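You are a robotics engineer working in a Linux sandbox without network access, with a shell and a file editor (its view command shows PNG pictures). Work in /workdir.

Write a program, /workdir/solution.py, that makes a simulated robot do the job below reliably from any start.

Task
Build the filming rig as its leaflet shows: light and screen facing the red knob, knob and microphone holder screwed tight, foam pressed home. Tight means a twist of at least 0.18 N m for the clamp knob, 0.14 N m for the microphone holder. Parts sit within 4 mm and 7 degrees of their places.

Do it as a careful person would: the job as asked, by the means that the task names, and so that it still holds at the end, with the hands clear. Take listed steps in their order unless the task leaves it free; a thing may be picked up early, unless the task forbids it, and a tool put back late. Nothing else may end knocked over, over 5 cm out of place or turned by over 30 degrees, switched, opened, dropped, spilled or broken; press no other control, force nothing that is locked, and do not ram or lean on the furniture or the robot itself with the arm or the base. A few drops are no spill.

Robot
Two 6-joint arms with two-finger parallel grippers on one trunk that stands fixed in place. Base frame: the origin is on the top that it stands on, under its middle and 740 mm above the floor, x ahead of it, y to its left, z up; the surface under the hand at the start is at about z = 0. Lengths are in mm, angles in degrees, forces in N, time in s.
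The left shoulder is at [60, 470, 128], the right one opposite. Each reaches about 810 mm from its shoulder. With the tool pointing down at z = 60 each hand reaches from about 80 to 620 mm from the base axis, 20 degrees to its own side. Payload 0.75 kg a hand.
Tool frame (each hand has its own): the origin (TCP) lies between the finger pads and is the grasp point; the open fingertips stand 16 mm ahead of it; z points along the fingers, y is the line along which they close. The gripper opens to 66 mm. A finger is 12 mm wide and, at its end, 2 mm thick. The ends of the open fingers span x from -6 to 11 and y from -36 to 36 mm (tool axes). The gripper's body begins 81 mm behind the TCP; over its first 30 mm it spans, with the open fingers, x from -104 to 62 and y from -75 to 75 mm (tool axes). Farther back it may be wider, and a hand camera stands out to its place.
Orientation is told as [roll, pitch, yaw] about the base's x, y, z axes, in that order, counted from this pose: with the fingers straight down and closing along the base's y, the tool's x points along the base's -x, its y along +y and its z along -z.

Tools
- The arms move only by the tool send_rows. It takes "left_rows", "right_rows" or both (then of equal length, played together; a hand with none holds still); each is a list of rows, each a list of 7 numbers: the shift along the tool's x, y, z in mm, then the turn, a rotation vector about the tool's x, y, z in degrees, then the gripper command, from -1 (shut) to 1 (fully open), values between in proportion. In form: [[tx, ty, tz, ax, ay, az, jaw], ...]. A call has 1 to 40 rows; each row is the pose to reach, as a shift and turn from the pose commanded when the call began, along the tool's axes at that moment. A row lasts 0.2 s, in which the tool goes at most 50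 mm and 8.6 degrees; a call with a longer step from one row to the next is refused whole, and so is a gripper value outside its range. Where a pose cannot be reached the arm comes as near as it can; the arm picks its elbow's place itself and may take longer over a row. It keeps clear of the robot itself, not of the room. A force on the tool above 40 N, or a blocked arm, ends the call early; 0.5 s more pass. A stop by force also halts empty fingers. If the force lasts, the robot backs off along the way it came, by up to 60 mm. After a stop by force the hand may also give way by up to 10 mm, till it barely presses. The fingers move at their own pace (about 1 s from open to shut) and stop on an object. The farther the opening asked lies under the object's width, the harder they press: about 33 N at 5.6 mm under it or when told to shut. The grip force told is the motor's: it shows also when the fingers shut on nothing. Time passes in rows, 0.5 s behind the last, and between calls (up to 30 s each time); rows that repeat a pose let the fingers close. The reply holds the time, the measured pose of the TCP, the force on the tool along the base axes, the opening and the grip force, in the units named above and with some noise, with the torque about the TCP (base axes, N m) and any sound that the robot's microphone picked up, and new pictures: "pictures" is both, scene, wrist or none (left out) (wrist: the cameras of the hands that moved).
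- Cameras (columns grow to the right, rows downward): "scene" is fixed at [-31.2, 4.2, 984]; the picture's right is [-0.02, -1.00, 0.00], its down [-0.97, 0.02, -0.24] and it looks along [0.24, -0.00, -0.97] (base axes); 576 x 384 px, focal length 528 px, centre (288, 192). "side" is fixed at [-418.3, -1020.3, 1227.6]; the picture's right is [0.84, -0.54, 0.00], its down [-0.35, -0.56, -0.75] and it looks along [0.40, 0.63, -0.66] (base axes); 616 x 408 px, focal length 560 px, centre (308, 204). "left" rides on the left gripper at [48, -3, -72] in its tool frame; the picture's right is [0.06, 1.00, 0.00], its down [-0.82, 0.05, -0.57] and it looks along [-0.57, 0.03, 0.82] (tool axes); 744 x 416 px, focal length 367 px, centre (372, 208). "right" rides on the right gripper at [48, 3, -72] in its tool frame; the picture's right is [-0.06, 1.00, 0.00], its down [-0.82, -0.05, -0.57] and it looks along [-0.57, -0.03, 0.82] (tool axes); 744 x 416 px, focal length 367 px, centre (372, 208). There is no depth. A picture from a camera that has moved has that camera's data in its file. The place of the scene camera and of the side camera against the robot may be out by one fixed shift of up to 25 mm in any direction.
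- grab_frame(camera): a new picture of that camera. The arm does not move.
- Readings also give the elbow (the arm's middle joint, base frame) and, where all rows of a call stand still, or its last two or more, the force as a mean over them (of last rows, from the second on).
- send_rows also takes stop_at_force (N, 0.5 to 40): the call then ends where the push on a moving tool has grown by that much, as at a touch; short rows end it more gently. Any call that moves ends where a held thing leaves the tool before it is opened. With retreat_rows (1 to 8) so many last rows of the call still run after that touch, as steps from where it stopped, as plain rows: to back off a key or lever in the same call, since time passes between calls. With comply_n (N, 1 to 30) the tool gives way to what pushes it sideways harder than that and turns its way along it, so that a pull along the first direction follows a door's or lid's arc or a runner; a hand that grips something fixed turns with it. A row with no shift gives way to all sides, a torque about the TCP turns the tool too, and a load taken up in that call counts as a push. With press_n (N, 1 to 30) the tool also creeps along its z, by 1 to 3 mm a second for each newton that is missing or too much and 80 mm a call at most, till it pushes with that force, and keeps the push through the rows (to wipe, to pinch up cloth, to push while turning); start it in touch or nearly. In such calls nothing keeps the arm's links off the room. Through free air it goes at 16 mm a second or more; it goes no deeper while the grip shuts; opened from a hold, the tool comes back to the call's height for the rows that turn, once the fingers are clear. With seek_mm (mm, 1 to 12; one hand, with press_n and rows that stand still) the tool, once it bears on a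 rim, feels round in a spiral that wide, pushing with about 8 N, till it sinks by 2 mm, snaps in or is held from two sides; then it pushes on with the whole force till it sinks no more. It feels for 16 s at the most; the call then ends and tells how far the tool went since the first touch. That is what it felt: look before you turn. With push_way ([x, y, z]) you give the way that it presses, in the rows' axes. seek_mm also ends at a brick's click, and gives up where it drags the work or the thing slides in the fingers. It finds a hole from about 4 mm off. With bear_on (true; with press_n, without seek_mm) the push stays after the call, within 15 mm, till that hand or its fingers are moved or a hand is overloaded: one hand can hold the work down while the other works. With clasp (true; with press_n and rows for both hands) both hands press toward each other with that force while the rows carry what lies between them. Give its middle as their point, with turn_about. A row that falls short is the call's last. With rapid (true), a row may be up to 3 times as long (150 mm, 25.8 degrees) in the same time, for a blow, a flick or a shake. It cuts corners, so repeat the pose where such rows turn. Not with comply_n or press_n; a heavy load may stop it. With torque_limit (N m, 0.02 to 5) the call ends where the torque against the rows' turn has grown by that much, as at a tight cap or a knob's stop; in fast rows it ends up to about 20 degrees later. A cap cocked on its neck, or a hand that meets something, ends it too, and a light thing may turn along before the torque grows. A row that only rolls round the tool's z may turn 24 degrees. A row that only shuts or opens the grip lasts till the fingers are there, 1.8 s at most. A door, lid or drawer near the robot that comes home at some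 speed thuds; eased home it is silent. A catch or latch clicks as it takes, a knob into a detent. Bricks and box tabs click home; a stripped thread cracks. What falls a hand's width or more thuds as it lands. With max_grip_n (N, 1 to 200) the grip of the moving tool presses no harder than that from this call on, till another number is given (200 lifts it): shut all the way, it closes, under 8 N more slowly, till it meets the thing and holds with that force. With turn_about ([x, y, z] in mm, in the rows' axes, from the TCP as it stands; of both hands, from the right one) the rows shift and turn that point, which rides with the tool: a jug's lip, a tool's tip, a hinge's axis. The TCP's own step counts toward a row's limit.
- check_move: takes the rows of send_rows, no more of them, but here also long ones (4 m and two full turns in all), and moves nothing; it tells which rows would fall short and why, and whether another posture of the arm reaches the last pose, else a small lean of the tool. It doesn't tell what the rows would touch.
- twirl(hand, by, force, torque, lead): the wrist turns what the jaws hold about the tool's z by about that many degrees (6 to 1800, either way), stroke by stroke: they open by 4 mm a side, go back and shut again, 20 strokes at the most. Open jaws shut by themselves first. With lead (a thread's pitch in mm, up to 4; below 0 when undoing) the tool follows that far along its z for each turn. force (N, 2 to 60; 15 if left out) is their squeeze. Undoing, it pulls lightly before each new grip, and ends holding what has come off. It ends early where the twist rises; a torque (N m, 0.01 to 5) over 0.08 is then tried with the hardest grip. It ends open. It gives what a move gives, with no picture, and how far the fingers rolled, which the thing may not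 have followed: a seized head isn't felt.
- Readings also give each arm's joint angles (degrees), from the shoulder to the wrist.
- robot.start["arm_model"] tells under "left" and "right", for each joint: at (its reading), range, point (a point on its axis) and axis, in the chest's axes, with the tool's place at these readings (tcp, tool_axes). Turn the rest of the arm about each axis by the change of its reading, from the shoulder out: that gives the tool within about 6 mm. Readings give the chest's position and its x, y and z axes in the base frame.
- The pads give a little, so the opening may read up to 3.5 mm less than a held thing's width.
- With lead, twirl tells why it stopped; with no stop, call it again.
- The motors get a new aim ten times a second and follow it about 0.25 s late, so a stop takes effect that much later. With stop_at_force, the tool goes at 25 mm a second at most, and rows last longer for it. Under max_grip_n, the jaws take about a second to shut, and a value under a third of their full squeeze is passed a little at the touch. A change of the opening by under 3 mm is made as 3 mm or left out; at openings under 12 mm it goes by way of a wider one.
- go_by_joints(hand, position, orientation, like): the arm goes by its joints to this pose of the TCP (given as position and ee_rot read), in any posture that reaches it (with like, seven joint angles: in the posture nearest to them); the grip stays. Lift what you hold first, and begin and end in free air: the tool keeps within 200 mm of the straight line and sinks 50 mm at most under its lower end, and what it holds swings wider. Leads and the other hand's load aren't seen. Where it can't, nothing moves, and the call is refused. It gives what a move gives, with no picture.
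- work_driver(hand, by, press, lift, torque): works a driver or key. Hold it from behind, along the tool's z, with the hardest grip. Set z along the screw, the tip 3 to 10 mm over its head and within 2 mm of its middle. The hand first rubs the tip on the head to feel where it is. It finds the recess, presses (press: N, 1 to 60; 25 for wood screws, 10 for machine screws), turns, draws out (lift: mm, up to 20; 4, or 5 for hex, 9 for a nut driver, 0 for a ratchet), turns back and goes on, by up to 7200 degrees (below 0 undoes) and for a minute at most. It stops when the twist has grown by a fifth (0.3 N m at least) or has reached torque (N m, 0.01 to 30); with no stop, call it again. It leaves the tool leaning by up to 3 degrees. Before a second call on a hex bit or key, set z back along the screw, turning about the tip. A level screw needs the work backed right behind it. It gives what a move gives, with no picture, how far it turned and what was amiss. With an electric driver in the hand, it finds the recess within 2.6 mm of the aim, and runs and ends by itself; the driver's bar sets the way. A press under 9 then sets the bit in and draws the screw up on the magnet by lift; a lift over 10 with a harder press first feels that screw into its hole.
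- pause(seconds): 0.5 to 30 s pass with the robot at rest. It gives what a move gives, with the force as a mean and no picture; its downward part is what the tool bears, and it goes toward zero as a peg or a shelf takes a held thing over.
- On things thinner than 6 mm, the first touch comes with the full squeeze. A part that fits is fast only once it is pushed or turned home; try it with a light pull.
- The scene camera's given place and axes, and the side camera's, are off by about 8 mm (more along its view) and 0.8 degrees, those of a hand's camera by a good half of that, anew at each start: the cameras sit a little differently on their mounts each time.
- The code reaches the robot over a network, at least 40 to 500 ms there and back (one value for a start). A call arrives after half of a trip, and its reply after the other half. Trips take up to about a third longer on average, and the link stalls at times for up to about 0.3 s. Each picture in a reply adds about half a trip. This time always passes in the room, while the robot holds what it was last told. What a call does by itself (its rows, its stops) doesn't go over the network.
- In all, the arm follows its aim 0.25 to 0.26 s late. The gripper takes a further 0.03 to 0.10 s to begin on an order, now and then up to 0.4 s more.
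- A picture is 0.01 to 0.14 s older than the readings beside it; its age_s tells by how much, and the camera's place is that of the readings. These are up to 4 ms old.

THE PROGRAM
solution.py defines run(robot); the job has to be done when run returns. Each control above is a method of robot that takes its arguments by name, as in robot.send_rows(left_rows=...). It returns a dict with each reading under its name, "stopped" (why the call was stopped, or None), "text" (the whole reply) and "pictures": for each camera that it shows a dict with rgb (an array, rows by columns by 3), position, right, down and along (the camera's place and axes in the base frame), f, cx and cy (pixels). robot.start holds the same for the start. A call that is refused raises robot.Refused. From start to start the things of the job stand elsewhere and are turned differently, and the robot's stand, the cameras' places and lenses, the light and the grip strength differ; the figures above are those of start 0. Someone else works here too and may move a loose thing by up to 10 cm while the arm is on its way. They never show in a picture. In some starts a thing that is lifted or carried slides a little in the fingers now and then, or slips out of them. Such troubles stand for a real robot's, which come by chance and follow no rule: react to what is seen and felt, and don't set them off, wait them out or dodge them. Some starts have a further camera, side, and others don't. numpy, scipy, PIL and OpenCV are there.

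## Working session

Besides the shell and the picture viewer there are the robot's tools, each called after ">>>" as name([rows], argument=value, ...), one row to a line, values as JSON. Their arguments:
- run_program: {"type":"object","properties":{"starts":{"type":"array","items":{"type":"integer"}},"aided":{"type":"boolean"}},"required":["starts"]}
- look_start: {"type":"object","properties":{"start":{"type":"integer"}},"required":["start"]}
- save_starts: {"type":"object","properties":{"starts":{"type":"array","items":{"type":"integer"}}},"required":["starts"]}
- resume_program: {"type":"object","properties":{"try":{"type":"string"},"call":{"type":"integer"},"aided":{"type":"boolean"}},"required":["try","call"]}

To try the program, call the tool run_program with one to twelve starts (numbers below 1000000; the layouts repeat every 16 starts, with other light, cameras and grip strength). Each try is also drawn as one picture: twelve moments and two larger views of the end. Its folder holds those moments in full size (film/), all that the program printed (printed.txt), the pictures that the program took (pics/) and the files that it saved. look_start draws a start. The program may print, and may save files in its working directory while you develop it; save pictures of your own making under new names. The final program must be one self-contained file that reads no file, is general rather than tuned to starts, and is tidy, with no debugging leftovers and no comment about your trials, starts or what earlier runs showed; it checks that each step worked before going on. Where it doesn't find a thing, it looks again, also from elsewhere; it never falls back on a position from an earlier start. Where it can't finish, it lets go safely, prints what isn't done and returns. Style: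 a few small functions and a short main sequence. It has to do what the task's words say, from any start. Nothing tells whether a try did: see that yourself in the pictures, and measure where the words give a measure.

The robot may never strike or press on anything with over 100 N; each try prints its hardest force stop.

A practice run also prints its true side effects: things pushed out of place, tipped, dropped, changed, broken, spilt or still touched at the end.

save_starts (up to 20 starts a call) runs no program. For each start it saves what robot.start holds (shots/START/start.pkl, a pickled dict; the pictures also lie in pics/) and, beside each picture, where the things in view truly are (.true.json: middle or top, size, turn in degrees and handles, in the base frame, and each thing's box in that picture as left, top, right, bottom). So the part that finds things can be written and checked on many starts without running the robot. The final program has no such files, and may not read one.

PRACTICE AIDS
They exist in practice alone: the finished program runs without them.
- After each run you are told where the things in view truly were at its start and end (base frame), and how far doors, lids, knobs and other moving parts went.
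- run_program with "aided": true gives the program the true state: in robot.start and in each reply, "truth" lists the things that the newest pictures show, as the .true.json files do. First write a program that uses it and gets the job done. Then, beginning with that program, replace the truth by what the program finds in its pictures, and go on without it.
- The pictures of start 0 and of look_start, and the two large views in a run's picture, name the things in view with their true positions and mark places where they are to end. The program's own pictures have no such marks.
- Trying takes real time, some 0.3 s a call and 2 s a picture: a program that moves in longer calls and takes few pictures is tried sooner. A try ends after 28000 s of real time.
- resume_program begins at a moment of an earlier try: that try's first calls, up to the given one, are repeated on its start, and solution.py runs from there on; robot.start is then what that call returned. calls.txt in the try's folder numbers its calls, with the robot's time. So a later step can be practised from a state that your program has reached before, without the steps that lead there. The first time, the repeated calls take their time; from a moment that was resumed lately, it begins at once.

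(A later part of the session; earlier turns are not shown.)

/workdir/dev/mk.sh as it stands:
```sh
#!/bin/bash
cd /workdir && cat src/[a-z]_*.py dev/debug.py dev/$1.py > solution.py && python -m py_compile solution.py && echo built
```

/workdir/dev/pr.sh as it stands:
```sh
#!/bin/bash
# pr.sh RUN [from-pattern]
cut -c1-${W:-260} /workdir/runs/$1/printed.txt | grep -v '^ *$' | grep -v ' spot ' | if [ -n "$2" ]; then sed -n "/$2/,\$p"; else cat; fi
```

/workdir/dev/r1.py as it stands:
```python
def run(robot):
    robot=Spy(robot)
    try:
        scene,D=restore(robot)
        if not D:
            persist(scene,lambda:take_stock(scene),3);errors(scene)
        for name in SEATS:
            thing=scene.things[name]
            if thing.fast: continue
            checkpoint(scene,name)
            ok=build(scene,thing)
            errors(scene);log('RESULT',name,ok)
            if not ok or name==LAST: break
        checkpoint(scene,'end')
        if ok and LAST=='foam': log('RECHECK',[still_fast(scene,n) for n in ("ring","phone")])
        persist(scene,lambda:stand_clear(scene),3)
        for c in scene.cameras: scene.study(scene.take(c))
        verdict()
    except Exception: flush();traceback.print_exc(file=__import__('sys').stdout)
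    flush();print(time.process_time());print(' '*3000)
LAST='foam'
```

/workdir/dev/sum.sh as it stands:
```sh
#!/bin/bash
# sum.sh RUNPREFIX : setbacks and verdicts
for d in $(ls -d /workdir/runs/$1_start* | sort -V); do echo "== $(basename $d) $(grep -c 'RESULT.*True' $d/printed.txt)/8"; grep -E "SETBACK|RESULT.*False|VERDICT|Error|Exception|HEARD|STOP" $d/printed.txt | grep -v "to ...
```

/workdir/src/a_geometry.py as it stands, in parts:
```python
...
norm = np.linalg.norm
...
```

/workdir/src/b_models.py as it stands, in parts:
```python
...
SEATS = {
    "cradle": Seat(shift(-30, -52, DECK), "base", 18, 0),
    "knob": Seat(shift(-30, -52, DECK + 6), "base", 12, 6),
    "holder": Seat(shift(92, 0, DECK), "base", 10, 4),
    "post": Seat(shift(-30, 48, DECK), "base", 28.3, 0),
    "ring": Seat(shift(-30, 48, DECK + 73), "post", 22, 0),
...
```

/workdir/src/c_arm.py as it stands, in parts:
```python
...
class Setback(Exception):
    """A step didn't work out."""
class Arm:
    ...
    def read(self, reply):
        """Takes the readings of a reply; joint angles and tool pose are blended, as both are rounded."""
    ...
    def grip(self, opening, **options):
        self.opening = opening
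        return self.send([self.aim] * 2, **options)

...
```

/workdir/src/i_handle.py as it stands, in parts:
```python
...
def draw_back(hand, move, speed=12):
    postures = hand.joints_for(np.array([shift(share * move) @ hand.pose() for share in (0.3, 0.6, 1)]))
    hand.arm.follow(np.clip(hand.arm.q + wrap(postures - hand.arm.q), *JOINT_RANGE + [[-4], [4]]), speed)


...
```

View /workdir/view/a.png

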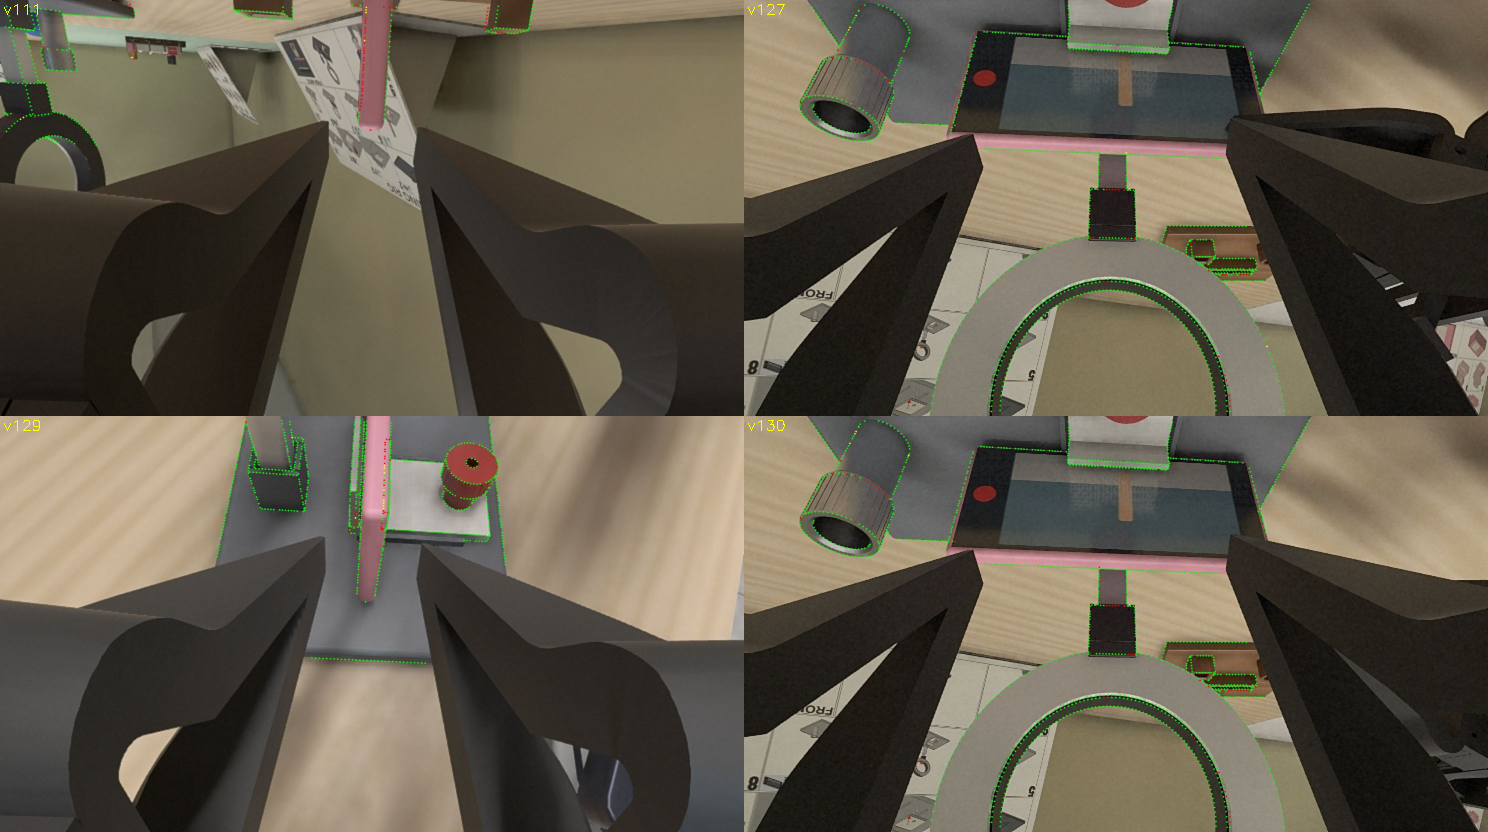

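>>> run_program(starts=[23,24,25,26,27,30,32,35,36,44,45,47], aided=true)

```text
start 23: the program ran to its end; ended at 1603 s after 694 calls; force stops 0; side effects: none; picture: runs/038_start23/film.png
truly, at the start (base frame, mm): filming rig base middle [234.0, -31.0, 22.0], turned 176.0 degrees; square post middle [364.0, 168.0, 60.0], turned -69.0 degrees; ring light middle [468.0, 260.0, 104.0], turned -69.0 degrees; phone cradle middle [305.0, -421.0, 17.0], turned 46.0 degrees; phone middle [407.0, 237.0, 47.0], turned -69.0 degrees; microphone middle [229.0, 204.0, 45.0], turned 3.0 degrees; clamp knob middle [108.0, -256.0, 13.0], turned 178.0 degrees; microphone holder middle [385.0, -171.0, 14.0], turned -50.0 degrees; foam cover middle [415.0, -313.0, 21.0], turned -145.0 degrees; parts board middle [407.0, 237.0, 20.0], turned -69.0 degrees; leaflet middle [601.0, -126.0, 133.0], turned -92.0 degrees
truly, at the end (base frame, mm): filming rig base middle [234.0, -31.0, 22.0], turned 176.0 degrees; square post middle [261.0, -80.0, 64.0], turned 176.0 degrees; ring light middle [261.0, -80.0, 175.0], turned 176.0 degrees; phone cradle middle [266.0, -3.0, 33.0], turned 176.0 degrees; phone middle [266.0, -32.0, 57.0], turned 176.0 degrees; microphone middle [142.0, -25.0, 101.0], turned -121.0 degrees; clamp knob middle [268.0, 19.0, 35.0], turned -60.0 degrees; microphone holder middle [143.0, -25.0, 48.0], turned -63.0 degrees; foam cover middle [142.0, -25.0, 139.0], turned -74.0 degrees; parts board middle [403.0, 238.0, 20.0], turned -69.0 degrees; label feeder middle [260.0, 808.0, 38.0], turned -90.0 degrees

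start 24: the program ran to its end; ended at 1178 s after 553 calls; force stops 0; side effects: none; picture: runs/038_start24/film.png
truly, at the start (base frame, mm): filming rig base middle [211.0, -48.0, 22.0], turned 9.0 degrees; square post middle [218.0, 136.0, 60.0], turned -94.0 degrees; ring light middle [351.0, 177.0, 104.0], turned -94.0 degrees; phone cradle middle [146.0, -277.0, 17.0], turned -56.0 degrees; phone middle [287.0, 181.0, 47.0], turned -94.0 degrees; microphone middle [147.0, 112.0, 45.0], turned -156.0 degrees; clamp knob middle [366.0, -392.0, 13.0], turned -177.0 degrees; microphone holder middle [262.0, -262.0, 14.0], turned 103.0 degrees; foam cover middle [326.0, -269.0, 21.0], turned -4.0 degrees; leaflet middle [528.0, -139.0, 133.0], turned -89.0 degrees; parts board middle [287.0, 181.0, 20.0], turned -94.0 degrees
truly, at the end (base frame, mm): filming rig base middle [211.0, -49.0, 22.0], turned 9.0 degrees; square post middle [174.0, -5.0, 64.0], turned -81.0 degrees; ring light middle [174.0, -5.0, 175.0], turned 8.0 degrees; phone cradle middle [186.0, -82.0, 33.0], turned 9.0 degrees; phone middle [182.0, -54.0, 57.0], turned 8.0 degrees; microphone middle [303.0, -35.0, 101.0], turned -147.0 degrees; clamp knob middle [189.0, -105.0, 35.0], turned 77.0 degrees; microphone holder middle [302.0, -35.0, 48.0], turned 173.0 degrees; foam cover middle [303.0, -35.0, 139.0], turned 77.0 degrees; parts board middle [286.0, 182.0, 20.0], turned -94.0 degrees; label feeder middle [160.0, 808.0, 38.0], turned -90.0 degrees

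start 25: the program ran to its end; ended at 1454 s after 606 calls; force stops 0; side effects: none; picture: runs/038_start25/film.png
truly, at the start (base frame, mm): filming rig base middle [352.0, -18.0, 22.0], turned -96.0 degrees; square post middle [384.0, 221.0, 60.0], turned -105.0 degrees; ring light middle [523.0, 236.0, 104.0], turned -105.0 degrees; phone cradle middle [180.0, -127.0, 17.0], turned -162.0 degrees; phone middle [460.0, 253.0, 47.0], turned -105.0 degrees; microphone middle [511.0, 70.0, 45.0], turned 65.0 degrees; clamp knob middle [281.0, -371.0, 13.0], turned 63.0 degrees; microphone holder middle [308.0, -427.0, 14.0], turned 179.0 degrees; foam cover middle [375.0, -250.0, 21.0], turned -118.0 degrees; parts board middle [460.0, 253.0, 20.0], turned -105.0 degrees; leaflet middle [608.0, -236.0, 133.0], turned -86.0 degrees
truly, at the end (base frame, mm): filming rig base middle [351.0, -19.0, 22.0], turned -96.0 degrees; square post middle [403.0, 6.0, 64.0], turned -97.0 degrees; ring light middle [402.0, 6.0, 175.0], turned -97.0 degrees; phone cradle middle [325.0, 14.0, 33.0], turned -97.0 degrees; phone middle [353.0, 9.0, 57.0], turned -96.0 degrees; microphone middle [342.0, -110.0, 101.0], turned 135.0 degrees; clamp knob middle [303.0, 17.0, 35.0], turned -75.0 degrees; microphone holder middle [342.0, -110.0, 48.0], turned -44.0 degrees; foam cover middle [342.0, -110.0, 139.0], turned -142.0 degrees; label feeder middle [260.0, 808.0, 38.0], turned -90.0 degrees; parts board middle [460.0, 253.0, 20.0], turned -105.0 degrees

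start 26: the program ran to its end; ended at 1402 s after 595 calls; force stops 0; side effects: none; picture: runs/038_start26/film.png
truly, at the start (base frame, mm): filming rig base middle [288.0, -129.0, 22.0], turned -31.0 degrees; square post middle [279.0, 87.0, 60.0], turned -61.0 degrees; ring light middle [369.0, 193.0, 104.0], turned -61.0 degrees; phone cradle middle [276.0, -388.0, 17.0], turned -66.0 degrees; phone middle [312.0, 162.0, 47.0], turned -61.0 degrees; microphone middle [532.0, 236.0, 45.0], turned 21.0 degrees; clamp knob middle [473.0, -86.0, 13.0], turned -141.0 degrees; microphone holder middle [365.0, -473.0, 14.0], turned 65.0 degrees; foam cover middle [433.0, -310.0, 21.0], turned -63.0 degrees; parts board middle [312.0, 162.0, 20.0], turned -61.0 degrees; leaflet middle [631.0, -183.0, 133.0], turned -89.0 degrees
truly, at the end (base frame, mm): filming rig base middle [288.0, -130.0, 22.0], turned -31.0 degrees; square post middle [286.0, -73.0, 64.0], turned -121.0 degrees; ring light middle [286.0, -73.0, 175.0], turned -31.0 degrees; phone cradle middle [247.0, -139.0, 33.0], turned -31.0 degrees; phone middle [261.0, -115.0, 57.0], turned -31.0 degrees; microphone middle [366.0, -177.0, 101.0], turned 65.0 degrees; clamp knob middle [235.0, -159.0, 35.0], turned -127.0 degrees; microphone holder middle [366.0, -177.0, 48.0], turned 155.0 degrees; foam cover middle [366.0, -177.0, 139.0], turned 175.0 degrees; label feeder middle [260.0, 808.0, 38.0], turned -90.0 degrees

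start 27: the program ran to its end; ended at 1266 s after 627 calls; force stops 0; side effects: none; picture: runs/038_start27/film.png
truly, at the start (base frame, mm): filming rig base middle [270.0, -80.0, 22.0], turned 18.0 degrees; square post middle [358.0, 242.0, 60.0], turned -123.0 degrees; ring light middle [495.0, 213.0, 104.0], turned -123.0 degrees; phone cradle middle [216.0, -286.0, 17.0], turned -36.0 degrees; phone middle [440.0, 248.0, 47.0], turned -123.0 degrees; microphone middle [212.0, 200.0, 45.0], turned 35.0 degrees; clamp knob middle [428.0, -313.0, 13.0], turned 176.0 degrees; microphone holder middle [336.0, -268.0, 14.0], turned 25.0 degrees; foam cover middle [417.0, -249.0, 21.0], turned -103.0 degrees; leaflet middle [585.0, -289.0, 133.0], turned -93.0 degrees; parts board middle [440.0, 248.0, 20.0], turned -123.0 degrees
truly, at the end (base frame, mm): filming rig base middle [271.0, -80.0, 22.0], turned 18.0 degrees; square post middle [227.0, -44.0, 64.0], turned -162.0 degrees; ring light middle [228.0, -45.0, 175.0], turned 18.0 degrees; phone cradle middle [251.0, -117.0, 33.0], turned 19.0 degrees; phone middle [243.0, -90.0, 57.0], turned 18.0 degrees; microphone middle [358.0, -51.0, 101.0], turned -95.0 degrees; clamp knob middle [259.0, -139.0, 35.0], turned -96.0 degrees; microphone holder middle [358.0, -51.0, 48.0], turned 145.0 degrees; foam cover middle [358.0, -51.0, 139.0], turned 168.0 degrees; parts board middle [440.0, 248.0, 20.0], turned -123.0 degrees; label feeder middle [260.0, 808.0, 38.0], turned -90.0 degrees; leaflet middle [585.0, -289.0, 133.0], turned -93.0 degrees

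start 30: the program ran to its end; ended at 1352 s after 587 calls; force stops 0; side effects: none; picture: runs/038_start30/film.png
truly, at the start (base frame, mm): filming rig base middle [210.0, 9.0, 22.0], turned 24.0 degrees; square post middle [400.0, 287.0, 60.0], turned -108.0 degrees; ring light middle [539.0, 293.0, 104.0], turned -108.0 degrees; phone cradle middle [428.0, -241.0, 17.0], turned 143.0 degrees; phone middle [477.0, 314.0, 47.0], turned -108.0 degrees; microphone middle [394.0, 190.0, 15.0], turned -22.0 degrees; clamp knob middle [203.0, -232.0, 13.0], turned 95.0 degrees; microphone holder middle [460.0, 134.0, 14.0], turned 106.0 degrees; foam cover middle [473.0, -68.0, 21.0], turned -136.0 degrees; label feeder middle [260.0, 908.0, 38.0], turned -90.0 degrees; leaflet middle [627.0, -44.0, 133.0], turned -92.0 degrees
truly, at the end (base frame, mm): filming rig base middle [210.0, 9.0, 22.0], turned 24.0 degrees; square post middle [163.0, 41.0, 64.0], turned 24.0 degrees; ring light middle [164.0, 41.0, 175.0], turned 24.0 degrees; phone cradle middle [193.0, -29.0, 33.0], turned 24.0 degrees; phone middle [182.0, -3.0, 57.0], turned 24.0 degrees; microphone middle [294.0, 46.0, 101.0], turned -63.0 degrees; clamp knob middle [203.0, -51.0, 35.0], turned 98.0 degrees; microphone holder middle [294.0, 46.0, 48.0], turned 86.0 degrees; foam cover middle [294.0, 46.0, 139.0], turned -112.0 degrees; parts board middle [477.0, 314.0, 20.0], turned -108.0 degrees

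start 32: the program ran to its end; ended at 1186 s after 554 calls; force stops 0; side effects: none; picture: runs/038_start32/film.png
truly, at the start (base frame, mm): filming rig base middle [272.0, -69.0, 22.0], turned 179.0 degrees; square post middle [181.0, 113.0, 60.0], turned -56.0 degrees; ring light middle [261.0, 227.0, 104.0], turned -56.0 degrees; phone cradle middle [43.0, -121.0, 17.0], turned -34.0 degrees; phone middle [208.0, 191.0, 47.0], turned -56.0 degrees; microphone middle [277.0, 94.0, 45.0], turned -21.0 degrees; clamp knob middle [281.0, -249.0, 13.0], turned 106.0 degrees; microphone holder middle [147.0, -244.0, 14.0], turned -112.0 degrees; foam cover middle [369.0, -291.0, 21.0], turned -9.0 degrees; leaflet middle [525.0, -94.0, 133.0], turned -89.0 degrees; parts board middle [208.0, 191.0, 20.0], turned -56.0 degrees
truly, at the end (base frame, mm): filming rig base middle [271.0, -68.0, 22.0], turned 179.0 degrees; square post middle [301.0, -116.0, 64.0], turned -91.0 degrees; ring light middle [301.0, -116.0, 175.0], turned 179.0 degrees; phone cradle middle [301.0, -40.0, 33.0], turned 179.0 degrees; phone middle [301.0, -68.0, 57.0], turned 179.0 degrees; microphone middle [180.0, -67.0, 101.0], turned -82.0 degrees; clamp knob middle [302.0, -17.0, 35.0], turned -156.0 degrees; microphone holder middle [179.0, -67.0, 48.0], turned -58.0 degrees; foam cover middle [180.0, -67.0, 139.0], turned 60.0 degrees; parts board middle [208.0, 191.0, 20.0], turned -56.0 degrees; label feeder middle [160.0, 808.0, 38.0], turned -90.0 degrees

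start 35: the program ran to its end; ended at 1609 s after 708 calls; force stops 0; side effects: none; picture: runs/038_start35/film.png
truly, at the start (base frame, mm): filming rig base middle [375.0, -47.0, 22.0], turned 92.0 degrees; square post middle [391.0, 168.0, 60.0], turned -72.0 degrees; ring light middle [499.0, 256.0, 104.0], turned -72.0 degrees; phone cradle middle [299.0, -250.0, 17.0], turned -154.0 degrees; phone middle [437.0, 236.0, 47.0], turned -72.0 degrees; microphone middle [202.0, 245.0, 45.0], turned 104.0 degrees; clamp knob middle [109.0, -232.0, 13.0], turned 163.0 degrees; microphone holder middle [244.0, 61.0, 14.0], turned 54.0 degrees; foam cover middle [392.0, -248.0, 21.0], turned -143.0 degrees; parts board middle [437.0, 236.0, 20.0], turned -72.0 degrees; leaflet middle [628.0, -158.0, 133.0], turned -89.0 degrees
truly, at the end (base frame, mm): filming rig base middle [375.0, -47.0, 22.0], turned 92.0 degrees; square post middle [329.0, -79.0, 64.0], turned -177.0 degrees; ring light middle [329.0, -79.0, 175.0], turned 93.0 degrees; phone cradle middle [406.0, -75.0, 33.0], turned 92.0 degrees; phone middle [378.0, -76.0, 57.0], turned 93.0 degrees; microphone middle [371.0, 44.0, 101.0], turned -60.0 degrees; clamp knob middle [428.0, -75.0, 35.0], turned -106.0 degrees; microphone holder middle [371.0, 45.0, 48.0], turned 173.0 degrees; foam cover middle [371.0, 44.0, 139.0], turned 97.0 degrees; label feeder middle [260.0, 808.0, 38.0], turned -90.0 degrees; parts board middle [439.0, 236.0, 20.0], turned -72.0 degrees

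start 36: the program ran to its end; ended at 1282 s after 620 calls; force stops 0; side effects: none; picture: runs/038_start36/film.png
truly, at the start (base frame, mm): filming rig base middle [328.0, 12.0, 22.0], turned -179.0 degrees; square post middle [380.0, 169.0, 60.0], turned -88.0 degrees; ring light middle [509.0, 223.0, 104.0], turned -88.0 degrees; phone cradle middle [239.0, -199.0, 17.0], turned -128.0 degrees; phone middle [444.0, 221.0, 47.0], turned -88.0 degrees; microphone middle [223.0, 194.0, 45.0], turned 148.0 degrees; clamp knob middle [319.0, -350.0, 13.0], turned 63.0 degrees; microphone holder middle [380.0, -164.0, 14.0], turned 93.0 degrees; foam cover middle [426.0, -287.0, 21.0], turned 131.0 degrees; parts board middle [444.0, 221.0, 20.0], turned -88.0 degrees; leaflet middle [612.0, -156.0, 133.0], turned -96.0 degrees
truly, at the end (base frame, mm): filming rig base middle [327.0, 12.0, 22.0], turned -180.0 degrees; square post middle [358.0, -36.0, 64.0], turned -180.0 degrees; ring light middle [358.0, -36.0, 175.0], turned -180.0 degrees; phone cradle middle [357.0, 42.0, 33.0], turned -180.0 degrees; phone middle [356.0, 13.0, 57.0], turned -180.0 degrees; microphone middle [236.0, 12.0, 101.0], turned 103.0 degrees; clamp knob middle [357.0, 65.0, 35.0], turned -63.0 degrees; microphone holder middle [235.0, 12.0, 48.0], turned -52.0 degrees; foam cover middle [236.0, 12.0, 139.0], turned 32.0 degrees; parts board middle [443.0, 221.0, 20.0], turned -88.0 degrees

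start 44: the program ran to its end; ended at 1400 s after 631 calls; force stops 0; side effects: none; picture: runs/038_start44/film.png
truly, at the start (base frame, mm): filming rig base middle [212.0, 21.0, 22.0], turned 79.0 degrees; square post middle [372.0, 209.0, 60.0], turned -105.0 degrees; ring light middle [511.0, 224.0, 104.0], turned -105.0 degrees; phone cradle middle [284.0, -207.0, 17.0], turned 74.0 degrees; phone middle [448.0, 241.0, 47.0], turned -105.0 degrees; microphone middle [402.0, 88.0, 45.0], turned -99.0 degrees; clamp knob middle [170.0, -260.0, 13.0], turned 158.0 degrees; microphone holder middle [386.0, -228.0, 14.0], turned -1.0 degrees; foam cover middle [123.0, -198.0, 21.0], turned -80.0 degrees; leaflet middle [560.0, -131.0, 133.0], turned -86.0 degrees; parts board middle [448.0, 241.0, 20.0], turned -105.0 degrees
truly, at the end (base frame, mm): filming rig base middle [212.0, 21.0, 22.0], turned 78.0 degrees; square post middle [159.0, 1.0, 64.0], turned -12.0 degrees; ring light middle [159.0, 1.0, 175.0], turned 78.0 degrees; phone cradle middle [235.0, -15.0, 33.0], turned 78.0 degrees; phone middle [207.0, -9.0, 57.0], turned 78.0 degrees; microphone middle [231.0, 111.0, 101.0], turned 144.0 degrees; clamp knob middle [257.0, -19.0, 35.0], turned -33.0 degrees; microphone holder middle [230.0, 111.0, 48.0], turned -145.0 degrees; foam cover middle [231.0, 111.0, 139.0], turned 52.0 degrees; parts board middle [448.0, 241.0, 20.0], turned -105.0 degrees

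start 45: the program ran to its end; ended at 1353 s after 666 calls; force stops 0; side effects: none; picture: runs/038_start45/film.png
truly, at the start (base frame, mm): filming rig base middle [233.0, -62.0, 22.0], turned 91.0 degrees; square post middle [97.0, 180.0, 60.0], turned -94.0 degrees; ring light middle [231.0, 221.0, 104.0], turned -94.0 degrees; phone cradle middle [180.0, -275.0, 17.0], turned -19.0 degrees; phone middle [166.0, 225.0, 47.0], turned -94.0 degrees; microphone middle [58.0, 117.0, 45.0], turned -148.0 degrees; clamp knob middle [261.0, -232.0, 13.0], turned 56.0 degrees; microphone holder middle [39.0, -215.0, 14.0], turned 70.0 degrees; foam cover middle [100.0, -320.0, 21.0], turned 176.0 degrees; leaflet middle [451.0, -204.0, 133.0], turned -96.0 degrees; parts board middle [166.0, 225.0, 20.0], turned -94.0 degrees
truly, at the end (base frame, mm): filming rig base middle [233.0, -62.0, 22.0], turned 91.0 degrees; square post middle [186.0, -93.0, 64.0], turned -179.0 degrees; ring light middle [186.0, -93.0, 175.0], turned 92.0 degrees; phone cradle middle [263.0, -91.0, 33.0], turned 91.0 degrees; phone middle [235.0, -92.0, 57.0], turned 92.0 degrees; microphone middle [231.0, 29.0, 101.0], turned -131.0 degrees; clamp knob middle [286.0, -91.0, 35.0], turned 23.0 degrees; microphone holder middle [231.0, 30.0, 48.0], turned -147.0 degrees; foam cover middle [231.0, 29.0, 139.0], turned -61.0 degrees; leaflet middle [451.0, -204.0, 133.0], turned -96.0 degrees; parts board middle [166.0, 224.0, 20.0], turned -94.0 degrees; label feeder middle [160.0, 808.0, 38.0], turned -90.0 degrees

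start 47: the program ran to its end; ended at 1336 s after 658 calls; force stops 0; side effects: none; picture: runs/038_start47/film.png
truly, at the start (base frame, mm): filming rig base middle [271.0, -26.0, 22.0], turned 175.0 degrees; square post middle [195.0, 182.0, 60.0], turned -110.0 degrees; ring light middle [334.0, 183.0, 104.0], turned -110.0 degrees; phone cradle middle [424.0, -405.0, 17.0], turned -110.0 degrees; phone middle [273.0, 206.0, 47.0], turned -110.0 degrees; microphone middle [212.0, 104.0, 45.0], turned -145.0 degrees; clamp knob middle [402.0, -206.0, 13.0], turned 122.0 degrees; microphone holder middle [358.0, -285.0, 14.0], turned 58.0 degrees; foam cover middle [293.0, -189.0, 21.0], turned 103.0 degrees; parts board middle [273.0, 206.0, 20.0], turned -110.0 degrees; leaflet middle [626.0, -193.0, 133.0], turned -92.0 degrees
truly, at the end (base frame, mm): filming rig base middle [270.0, -26.0, 22.0], turned 175.0 degrees; square post middle [296.0, -76.0, 64.0], turned 175.0 degrees; ring light middle [296.0, -76.0, 175.0], turned 174.0 degrees; phone cradle middle [302.0, 0.0, 33.0], turned 175.0 degrees; phone middle [299.0, -28.0, 57.0], turned 175.0 degrees; microphone middle [179.0, -18.0, 101.0], turned -45.0 degrees; clamp knob middle [305.0, 24.0, 35.0], turned 0.0 degrees; microphone holder middle [179.0, -17.0, 48.0], turned -39.0 degrees; foam cover middle [179.0, -18.0, 139.0], turned -95.0 degrees; parts board middle [273.0, 206.0, 20.0], turned -111.0 degrees
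```

```bash
cd /workdir; W=150 dev/sum.sh 038 | grep -v VERDICT
```

```text
== 038_start23 8/8
[536 1275s] STOP send_rows stopped in row 12 (left hand): it sank and bears again, or is held from two sides; the commanded pose is now t
== 038_start24 8/8
== 038_start25 8/8
[247 643s] STOP send_rows stopped in row 7 (right hand): the held thing left the tool; the commanded pose is now the measured one
[247 643s] SETBACK the right hand stopped in row 7 (right hand): the held thing left the tool; the commanded pose is now the measured one
== 038_start26 8/8
[82 207s] SETBACK the knob isn't where it was
== 038_start27 8/8
[215 480s] SETBACK the holder isn't where it was
== 038_start30 8/8
[47 142s] SETBACK the cradle isn't where it was
== 038_start32 8/8
== 038_start35 8/8
[244 603s] STOP send_rows stopped in row 8 (left hand): the held thing left the tool; the commanded pose is now the measured one
[244 603s] SETBACK the left hand stopped in row 8 (left hand): the held thing left the tool; the commanded pose is now the measured one
[583 1352s] STOP send_rows stopped in row 12 (left hand): it sank and bears again, or is held from two sides; the commanded pose is now t
== 038_start36 8/8
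== 038_start44 8/8
== 038_start45 8/8
== 038_start47 8/8
[500 1060s] STOP send_rows stopped in row 12 (left hand): it sank and bears again, or is held from two sides; the commanded pose is now t
[598 1240s] STOP send_rows stopped in row 2 (right hand): the held thing left the tool; the commanded pose is now the measured one
```

```bash
cd /workdir && cat > dev/worst.py <<'EOF'
import sys,glob,re,numpy as np
for d in sorted(sum((glob.glob('/workdir/runs/%s_*'%a) for a in sys.argv[1:]),[])):
    t=open(d+'/printed.txt').read();v=re.findall('VERDICT(.*)',t)
    if not v: print(d[14:],'none',end='; ');continue
    it=[(np.linalg.norm(np.array(b.split(),float)),n,max(abs(int(c)),abs(int(e)))) for n,b,c,e in re.findall(r'(\w+) \[([^]]*)\] t(\S+) y(\S+)',v[0])]
    print(d[14:],len(it),'%.1f %s'%max(it)[:2],'ang',max(i[2] for i in it),end='; ')
print()
EOF
python dev/worst.py 038; cat > dev/f.sh <<'EOF'
#!/bin/bash
W=${W:-170} /workdir/dev/pr.sh $1 "$2" | sed "/$3/q" | grep -v "${4:-pic \|trials\|settle\|seat\|socket\|^Setback\|errors}"
EOF
chmod +x dev/f.sh; for s in 25 35; do dev/f.sh 038_start$s "CHECKPOINT holder" "lowered" | grep -v "hover\|inspect\|vantage\|SETB"; done; for s in 23 35 47; do grep -v "pic \|trials\|settle\|socket" runs/038_start$s/printed.txt | grep -B7 "it sank" | grep -v "hover\|STOP" | cut -c1-130; done
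```

```text
038_start23 8 2.2 phon ang 0; 038_start24 8 1.7 micr ang 1; 038_start25 8 2.2 phon ang 1; 038_start26 8 1.4 ring ang 0; 038_start27 8 1.4 ring ang 1; 038_start30 8 2.2 crad ang 0; 038_start32 8 1.7 ring ang 0; 038_start35 8 2.2 phon ang 1; 038_start36 8 1.4 ring ang 0; 038_start44 8 1.4 ring ang 0; 038_start45 8 1.4 micr ang 1; 038_start47 8 1.4 micr ang 1; 
[235 612s] CHECKPOINT holder
[235 612s] plan holder 9 23 [2.9] 2.89
[235 612s] leg right [  5.86   0.    57.85 155.88   0.   -90.  ] [ 346.38 -108.25   15.3 ]
[245 639s] at grasp [ 0.02 -0.62 -0.31  0.03 -0.22 -0.34] [1.5 0.3 3.1]
[246 641s] gripped holder 28.2 29 27.9
[247 643s] STOP send_rows stopped in row 7 (right hand): the held thing left the tool; the commanded pose is now the measured one
[265 686s] find holder 0.58 [ 281.24 -430.61   11.77] [ 0. 86.  0.]
[265 686s] plan holder 9 23 [3.] 2.95
[265 686s] leg right [  4.58   0.    58.76 163.14   0.   -76.07] [ 346.31 -108.16   15.3 ]
[271 706s] at grasp [-0.81 -0.08 -0.71  0.02 -0.02 -0.11] [1.  0.  3.4]
[272 707s] gripped holder 27.9 29 27.8
[274 710s] lifted [ 1.55 -0.01  1.35  0.01 -2.27 -0.01] 27.9
[289 745s]   sink 9.36 12.5 10.52 [1. 3. 3. 2. 4. 4.] 
[291 745s] lowered [ 0.19 -0.11  4.03 -0.78  1.46 -0.19] in hand [  40.64    0.01   46.08 -150.26  -40.22   64.33]
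[234 577s] CHECKPOINT holder
[234 577s] plan holder 29 22 [2.9] 2.94
[234 577s] leg left [  5.86   0.    57.85 155.88   0.   -90.  ] [373.14  43.37  15.3 ]
[242 599s] at grasp [ 1.06  0.78 -0.14 -0.1   0.24  0.23] [ 0.4 -2.7  4.2]
[243 601s] gripped holder 27.9 29 32.9
[244 603s] STOP send_rows stopped in row 8 (left hand): the held thing left the tool; the commanded pose is now the measured one
[267 660s] find holder 0.62 [260.63  67.12  11.77] [  95.26   41.82 -102.16]
[267 660s] plan holder 30 22 [3.] 2.99
[267 660s] leg left [   6.96    0.     56.73  147.45    0.   -103.24] [373.48  43.16  15.3 ]
[275 682s] at grasp [ 0.63 -1.36 -0.53 -0.04 -0.12 -0.21] [-0.5 -2.7  3.2]
[276 684s] gripped holder 27.6 29 33.0
[278 686s] lifted [-0.4  -0.33 -2.41 -0.4  -2.95  0.7 ] 27.6
[294 722s]   sink 10.47 12.5 11.32 [2. 3. 2. 2. 2. 3.] 
[296 722s] lowered [ 0.17  0.28  4.35  0.5   0.08 -0.02] in hand [ 48.96   0.13  25.67 -83.58 -83.64  59.01]
[510 1224s]   sink 20.67 15.0 5.98 [ 3.  3.  6.  8. 16. 19. 23.] 
[513 1226s] lowered [ 1.29 -0.65 15.98 -0.15 -0.25  0.22] in hand [   4.21   -0.64   61.39 -179.16    0.19    2.11]
[534 1265s]   sink 21.01 10.0 5.73 [ 3.  2.  3. 10. 17.] 
[553 1296s] lifted [ 2.32  0.16 -2.18  0.57 -2.98 -0.  ] 8.4
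[554 1302s] vantage right 43 1.43 [ 196.49 -107.85  162.63]
[574 1336s]   sink 32.88 27.5 19.59 [1. 2. 1. 2. 2. 2. 2. 1. 4. 3. 4. 5.] 
[577 1338s] lowered [-2.2  -3.27 15.16  0.23  0.67  0.57] in hand [  26.12   -0.69   84.15 -155.72   -0.26   89.07]
[581 1345s]   sink 13.96 10.0 0.17 [5. 6. 5. 6. 7.] 
[483 1034s]   sink 19.63 10.0 4.04 [ 2.  2.  9. 13. 19.] 
[486 1035s] lowered [-0.36 -0.94 16.74 -0.12 -0.78  0.16] in hand [   4.05   -1.92   61.13 -178.17    0.47    3.13]
[498 1049s]   sink 20.21 10.0 4.98 [ 2.  2.  7. 14. 22.] 
```

```bash
cd /workdir && python - <<'EOF'
s=open('dev/r1.py').read().replace("if not ok or name==LAST: break","if name==LAST or not ok and name not in ('phone','ring'): break")
s+='''
_take_hold=take_hold;DROP=set(SEATS)
def take_hold(hand,thing,grasp):
    handed=isinstance(thing.parent,Hand)
    _take_hold(hand,thing,grasp)
    if thing.name in DROP and not handed:
        DROP.discard(thing.name);o=hand.arm.opening
        draw_back(hand,38*Z);hand.arm.grip(max(hand.arm.gap,grasp.width)+4);hand.arm.grip(o)
        raise Setback('INJECTED %s gap %.1f'%(thing.name,hand.arm.gap))
'''
open('dev/r2.py','w').write(s)
EOF
dev/mk.sh r2
```

```text
built
```

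>>> run_program(starts=[17,18,24,26], aided=true)

```text
start 17: the program ran to its end; ended at 2089 s after 881 calls; force stops 0; side effects: none; picture: runs/039_start17/film.png
truly, at the start (base frame, mm): filming rig base middle [328.0, -37.0, 22.0], turned -80.0 degrees; square post middle [304.0, 176.0, 60.0], turned -90.0 degrees; ring light middle [434.0, 225.0, 104.0], turned -90.0 degrees; phone cradle middle [214.0, -368.0, 17.0], turned -113.0 degrees; phone middle [369.0, 226.0, 47.0], turned -90.0 degrees; microphone middle [211.0, 200.0, 45.0], turned -52.0 degrees; clamp knob middle [477.0, -185.0, 13.0], turned -105.0 degrees; microphone holder middle [308.0, -279.0, 14.0], turned 2.0 degrees; foam cover middle [173.0, -195.0, 21.0], turned 72.0 degrees; parts board middle [369.0, 226.0, 20.0], turned -90.0 degrees; leaflet middle [616.0, -215.0, 133.0], turned -89.0 degrees
truly, at the end (base frame, mm): filming rig base middle [328.0, -37.0, 22.0], turned -80.0 degrees; square post middle [370.0, 1.0, 64.0], turned -170.0 degrees; ring light middle [370.0, 0.0, 175.0], turned -80.0 degrees; phone cradle middle [294.0, -13.0, 33.0], turned -80.0 degrees; phone middle [322.0, -8.0, 57.0], turned -80.0 degrees; microphone middle [345.0, -128.0, 101.0], turned -92.0 degrees; clamp knob middle [272.0, -16.0, 35.0], turned 36.0 degrees; microphone holder middle [344.0, -127.0, 48.0], turned -77.0 degrees; foam cover middle [345.0, -128.0, 139.0], turned 150.0 degrees; parts board middle [369.0, 226.0, 20.0], turned -90.0 degrees; label feeder middle [260.0, 808.0, 38.0], turned -90.0 degrees

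start 18: the program ran to its end; ended at 2110 s after 857 calls; force stops 0; side effects: none; picture: runs/039_start18/film.png
truly, at the start (base frame, mm): filming rig base middle [212.0, -42.0, 22.0], turned -2.0 degrees; square post middle [261.0, 107.0, 60.0], turned -83.0 degrees; ring light middle [384.0, 172.0, 104.0], turned -83.0 degrees; phone cradle middle [439.0, -15.0, 17.0], turned -10.0 degrees; phone middle [320.0, 164.0, 47.0], turned -83.0 degrees; microphone middle [198.0, 269.0, 45.0], turned 75.0 degrees; clamp knob middle [402.0, -123.0, 13.0], turned 176.0 degrees; microphone holder middle [423.0, -282.0, 14.0], turned 118.0 degrees; foam cover middle [246.0, -198.0, 21.0], turned 3.0 degrees; parts board middle [320.0, 164.0, 20.0], turned -83.0 degrees; leaflet middle [618.0, -152.0, 133.0], turned -88.0 degrees
truly, at the end (base frame, mm): filming rig base middle [213.0, -42.0, 22.0], turned -2.0 degrees; square post middle [184.0, 7.0, 64.0], turned -91.0 degrees; ring light middle [184.0, 6.0, 175.0], turned -2.0 degrees; phone cradle middle [182.0, -71.0, 33.0], turned -2.0 degrees; phone middle [184.0, -43.0, 57.0], turned -1.0 degrees; microphone middle [305.0, -44.0, 101.0], turned -91.0 degrees; clamp knob middle [181.0, -93.0, 35.0], turned 49.0 degrees; microphone holder middle [305.0, -45.0, 48.0], turned -75.0 degrees; foam cover middle [305.0, -44.0, 139.0], turned -5.0 degrees

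start 24: the program ran to its end; ended at 1874 s after 826 calls; force stops 0; side effects: none; picture: runs/039_start24/film.png
truly, at the start (base frame, mm): filming rig base middle [211.0, -48.0, 22.0], turned 9.0 degrees; square post middle [218.0, 136.0, 60.0], turned -94.0 degrees; ring light middle [351.0, 177.0, 104.0], turned -94.0 degrees; phone cradle middle [146.0, -277.0, 17.0], turned -56.0 degrees; phone middle [287.0, 181.0, 47.0], turned -94.0 degrees; microphone middle [147.0, 112.0, 45.0], turned -156.0 degrees; clamp knob middle [366.0, -392.0, 13.0], turned -177.0 degrees; microphone holder middle [262.0, -262.0, 14.0], turned 103.0 degrees; foam cover middle [326.0, -269.0, 21.0], turned -4.0 degrees; leaflet middle [528.0, -139.0, 133.0], turned -89.0 degrees; parts board middle [287.0, 181.0, 20.0], turned -94.0 degrees
truly, at the end (base frame, mm): filming rig base middle [211.0, -48.0, 22.0], turned 9.0 degrees; square post middle [174.0, -6.0, 64.0], turned -81.0 degrees; ring light middle [174.0, -6.0, 175.0], turned 8.0 degrees; phone cradle middle [186.0, -82.0, 33.0], turned 9.0 degrees; phone middle [181.0, -54.0, 57.0], turned 9.0 degrees; microphone middle [302.0, -34.0, 101.0], turned -135.0 degrees; clamp knob middle [189.0, -104.0, 35.0], turned 122.0 degrees; microphone holder middle [302.0, -34.0, 48.0], turned 98.0 degrees; foam cover middle [302.0, -34.0, 139.0], turned -71.0 degrees; parts board middle [280.0, 182.0, 20.0], turned -94.0 degrees; label feeder middle [160.0, 808.0, 38.0], turned -90.0 degrees

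start 26: the program ran to its end; ended at 2298 s after 930 calls; force stops 0; side effects: none; picture: runs/039_start26/film.png
truly, at the start (base frame, mm): filming rig base middle [288.0, -129.0, 22.0], turned -31.0 degrees; square post middle [279.0, 87.0, 60.0], turned -61.0 degrees; ring light middle [369.0, 193.0, 104.0], turned -61.0 degrees; phone cradle middle [276.0, -388.0, 17.0], turned -66.0 degrees; phone middle [312.0, 162.0, 47.0], turned -61.0 degrees; microphone middle [532.0, 236.0, 45.0], turned 21.0 degrees; clamp knob middle [473.0, -86.0, 13.0], turned -141.0 degrees; microphone holder middle [365.0, -473.0, 14.0], turned 65.0 degrees; foam cover middle [433.0, -310.0, 21.0], turned -63.0 degrees; parts board middle [312.0, 162.0, 20.0], turned -61.0 degrees; leaflet middle [631.0, -183.0, 133.0], turned -89.0 degrees
truly, at the end (base frame, mm): filming rig base middle [288.0, -129.0, 22.0], turned -31.0 degrees; square post middle [286.0, -72.0, 64.0], turned -121.0 degrees; ring light middle [286.0, -72.0, 175.0], turned -31.0 degrees; phone cradle middle [247.0, -139.0, 33.0], turned -31.0 degrees; phone middle [246.0, -124.0, 57.0], turned -29.0 degrees; microphone middle [367.0, -175.0, 101.0], turned 51.0 degrees; clamp knob middle [236.0, -158.0, 35.0], turned -38.0 degrees; microphone holder middle [367.0, -176.0, 48.0], turned -91.0 degrees; foam cover middle [367.0, -175.0, 139.0], turned -131.0 degrees; label feeder middle [260.0, 808.0, 38.0], turned -90.0 degrees
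```

```bash
cd /workdir; N=40 W=150 dev/sum.sh 039 | uniq -f2 -c | cut -c4-
```

```text
   1 == 039_start17 8/8
   1 [55 154s] SETBACK INJECTED cradle gap 0.0
   1 [119 308s] SETBACK INJECTED knob gap 0.0
   1 [144 381s] SETBACK the knob isn't where it was
   1 [299 774s] SETBACK INJECTED holder gap 0.0
   1 [465 1164s] SETBACK INJECTED post gap 0.0
   1 [546 1352s] SETBACK INJECTED ring gap 0.0
   1 [624 1532s] SETBACK INJECTED phone gap 0.0
   1 [695 1670s] SETBACK INJECTED microphone gap 0.0
   1 [727 1769s] STOP send_rows stopped in row 7 (right hand): the held thing left the tool; the commanded pose is now the measured one
   1 [727 1769s] SETBACK the right hand stopped in row 7 (right hand): the held thing left the tool; the commanded pose is now the measured one
   1 [800 1928s] SETBACK INJECTED foam gap 26.2
   1 [881 2088s] VERDICT crad [0. 0. 0.] t0 y0 knob [0. 0. 0.] t0 y0 hold [-1.  0.  0.] t0 y0 post [0. 0. 0.] t0 y0 ring [1. 0. 1.] t0 y0 phon [0. 0. 0.] t
   1 == 039_start18 8/8
   1 [47 145s] SETBACK the cradle isn't where it was
   1 [83 265s] SETBACK INJECTED cradle gap 0.0
   1 [158 446s] SETBACK INJECTED knob gap 0.0
   1 [326 895s] SETBACK INJECTED holder gap 0.0
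   1 [468 1254s] SETBACK INJECTED post gap 0.0
   1 [540 1408s] SETBACK INJECTED ring gap 0.0
   1 [614 1600s] SETBACK INJECTED phone gap 0.0
   1 [707 1813s] SETBACK INJECTED microphone gap 0.0
   1 [773 1946s] SETBACK INJECTED foam gap 26.3
   1 [857 2109s] VERDICT crad [ 0. -1.  0.] t0 y0 knob [0. 0. 0.] t0 y0 hold [0. 0. 0.] t0 y0 post [-1.  0.  0.] t0 y1 ring [-1. -1.  1.] t0 y0 phon [ 1. -
   1 == 039_start24 8/8
   1 [54 158s] SETBACK INJECTED cradle gap 0.0
   1 [126 341s] SETBACK INJECTED knob gap 0.0
   1 [283 713s] SETBACK INJECTED holder gap 0.0
   1 [431 1066s] SETBACK INJECTED post gap 0.0
   1 [510 1214s] SETBACK INJECTED ring gap 0.0
   1 [586 1393s] SETBACK INJECTED phone gap 0.0
   1 [675 1593s] SETBACK INJECTED microphone gap 0.0
   1 [745 1744s] STOP send_rows stopped in row 2 (right hand): the held thing left the tool; the commanded pose is now the measured one
   1 [748 1750s] SETBACK INJECTED foam gap 25.6
   1 [826 1874s] VERDICT crad [0. 0. 0.] t0 y0 knob [0. 0. 0.] t0 y0 hold [0. 0. 0.] t0 y0 post [ 0. -1.  0.] t0 y0 ring [ 0. -1.  1.] t0 y-1 phon [-1. -1.
   1 == 039_start26 7/8
   1 [54 165s] SETBACK INJECTED cradle gap 0.0
   1 [121 341s] SETBACK INJECTED knob gap 0.0
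   1 [288 809s] SETBACK INJECTED holder gap 0.0
   1 [432 1176s] SETBACK INJECTED post gap 0.0
   1 [507 1350s] SETBACK INJECTED ring gap 0.0
   1 [586 1555s] SETBACK INJECTED phone gap 0.0
   1 [685 1792s] SETBACK the phone isn't where it was
  13 [709 1857s] SETBACK no hand can bring the phone to its place
   1 [757 1931s] RESULT phone False
   1 [767 1959s] SETBACK INJECTED microphone gap 0.0
   1 [856 2154s] SETBACK INJECTED foam gap 25.8
   1 [930 2297s] VERDICT crad [0. 0. 0.] t0 y0 knob [0. 0. 0.] t0 y0 hold [0. 0. 0.] t0 y0 post [-1.  0.  0.] t0 y0 ring [-1.  0.  1.] t0 y0 phon [ -9. -17
```

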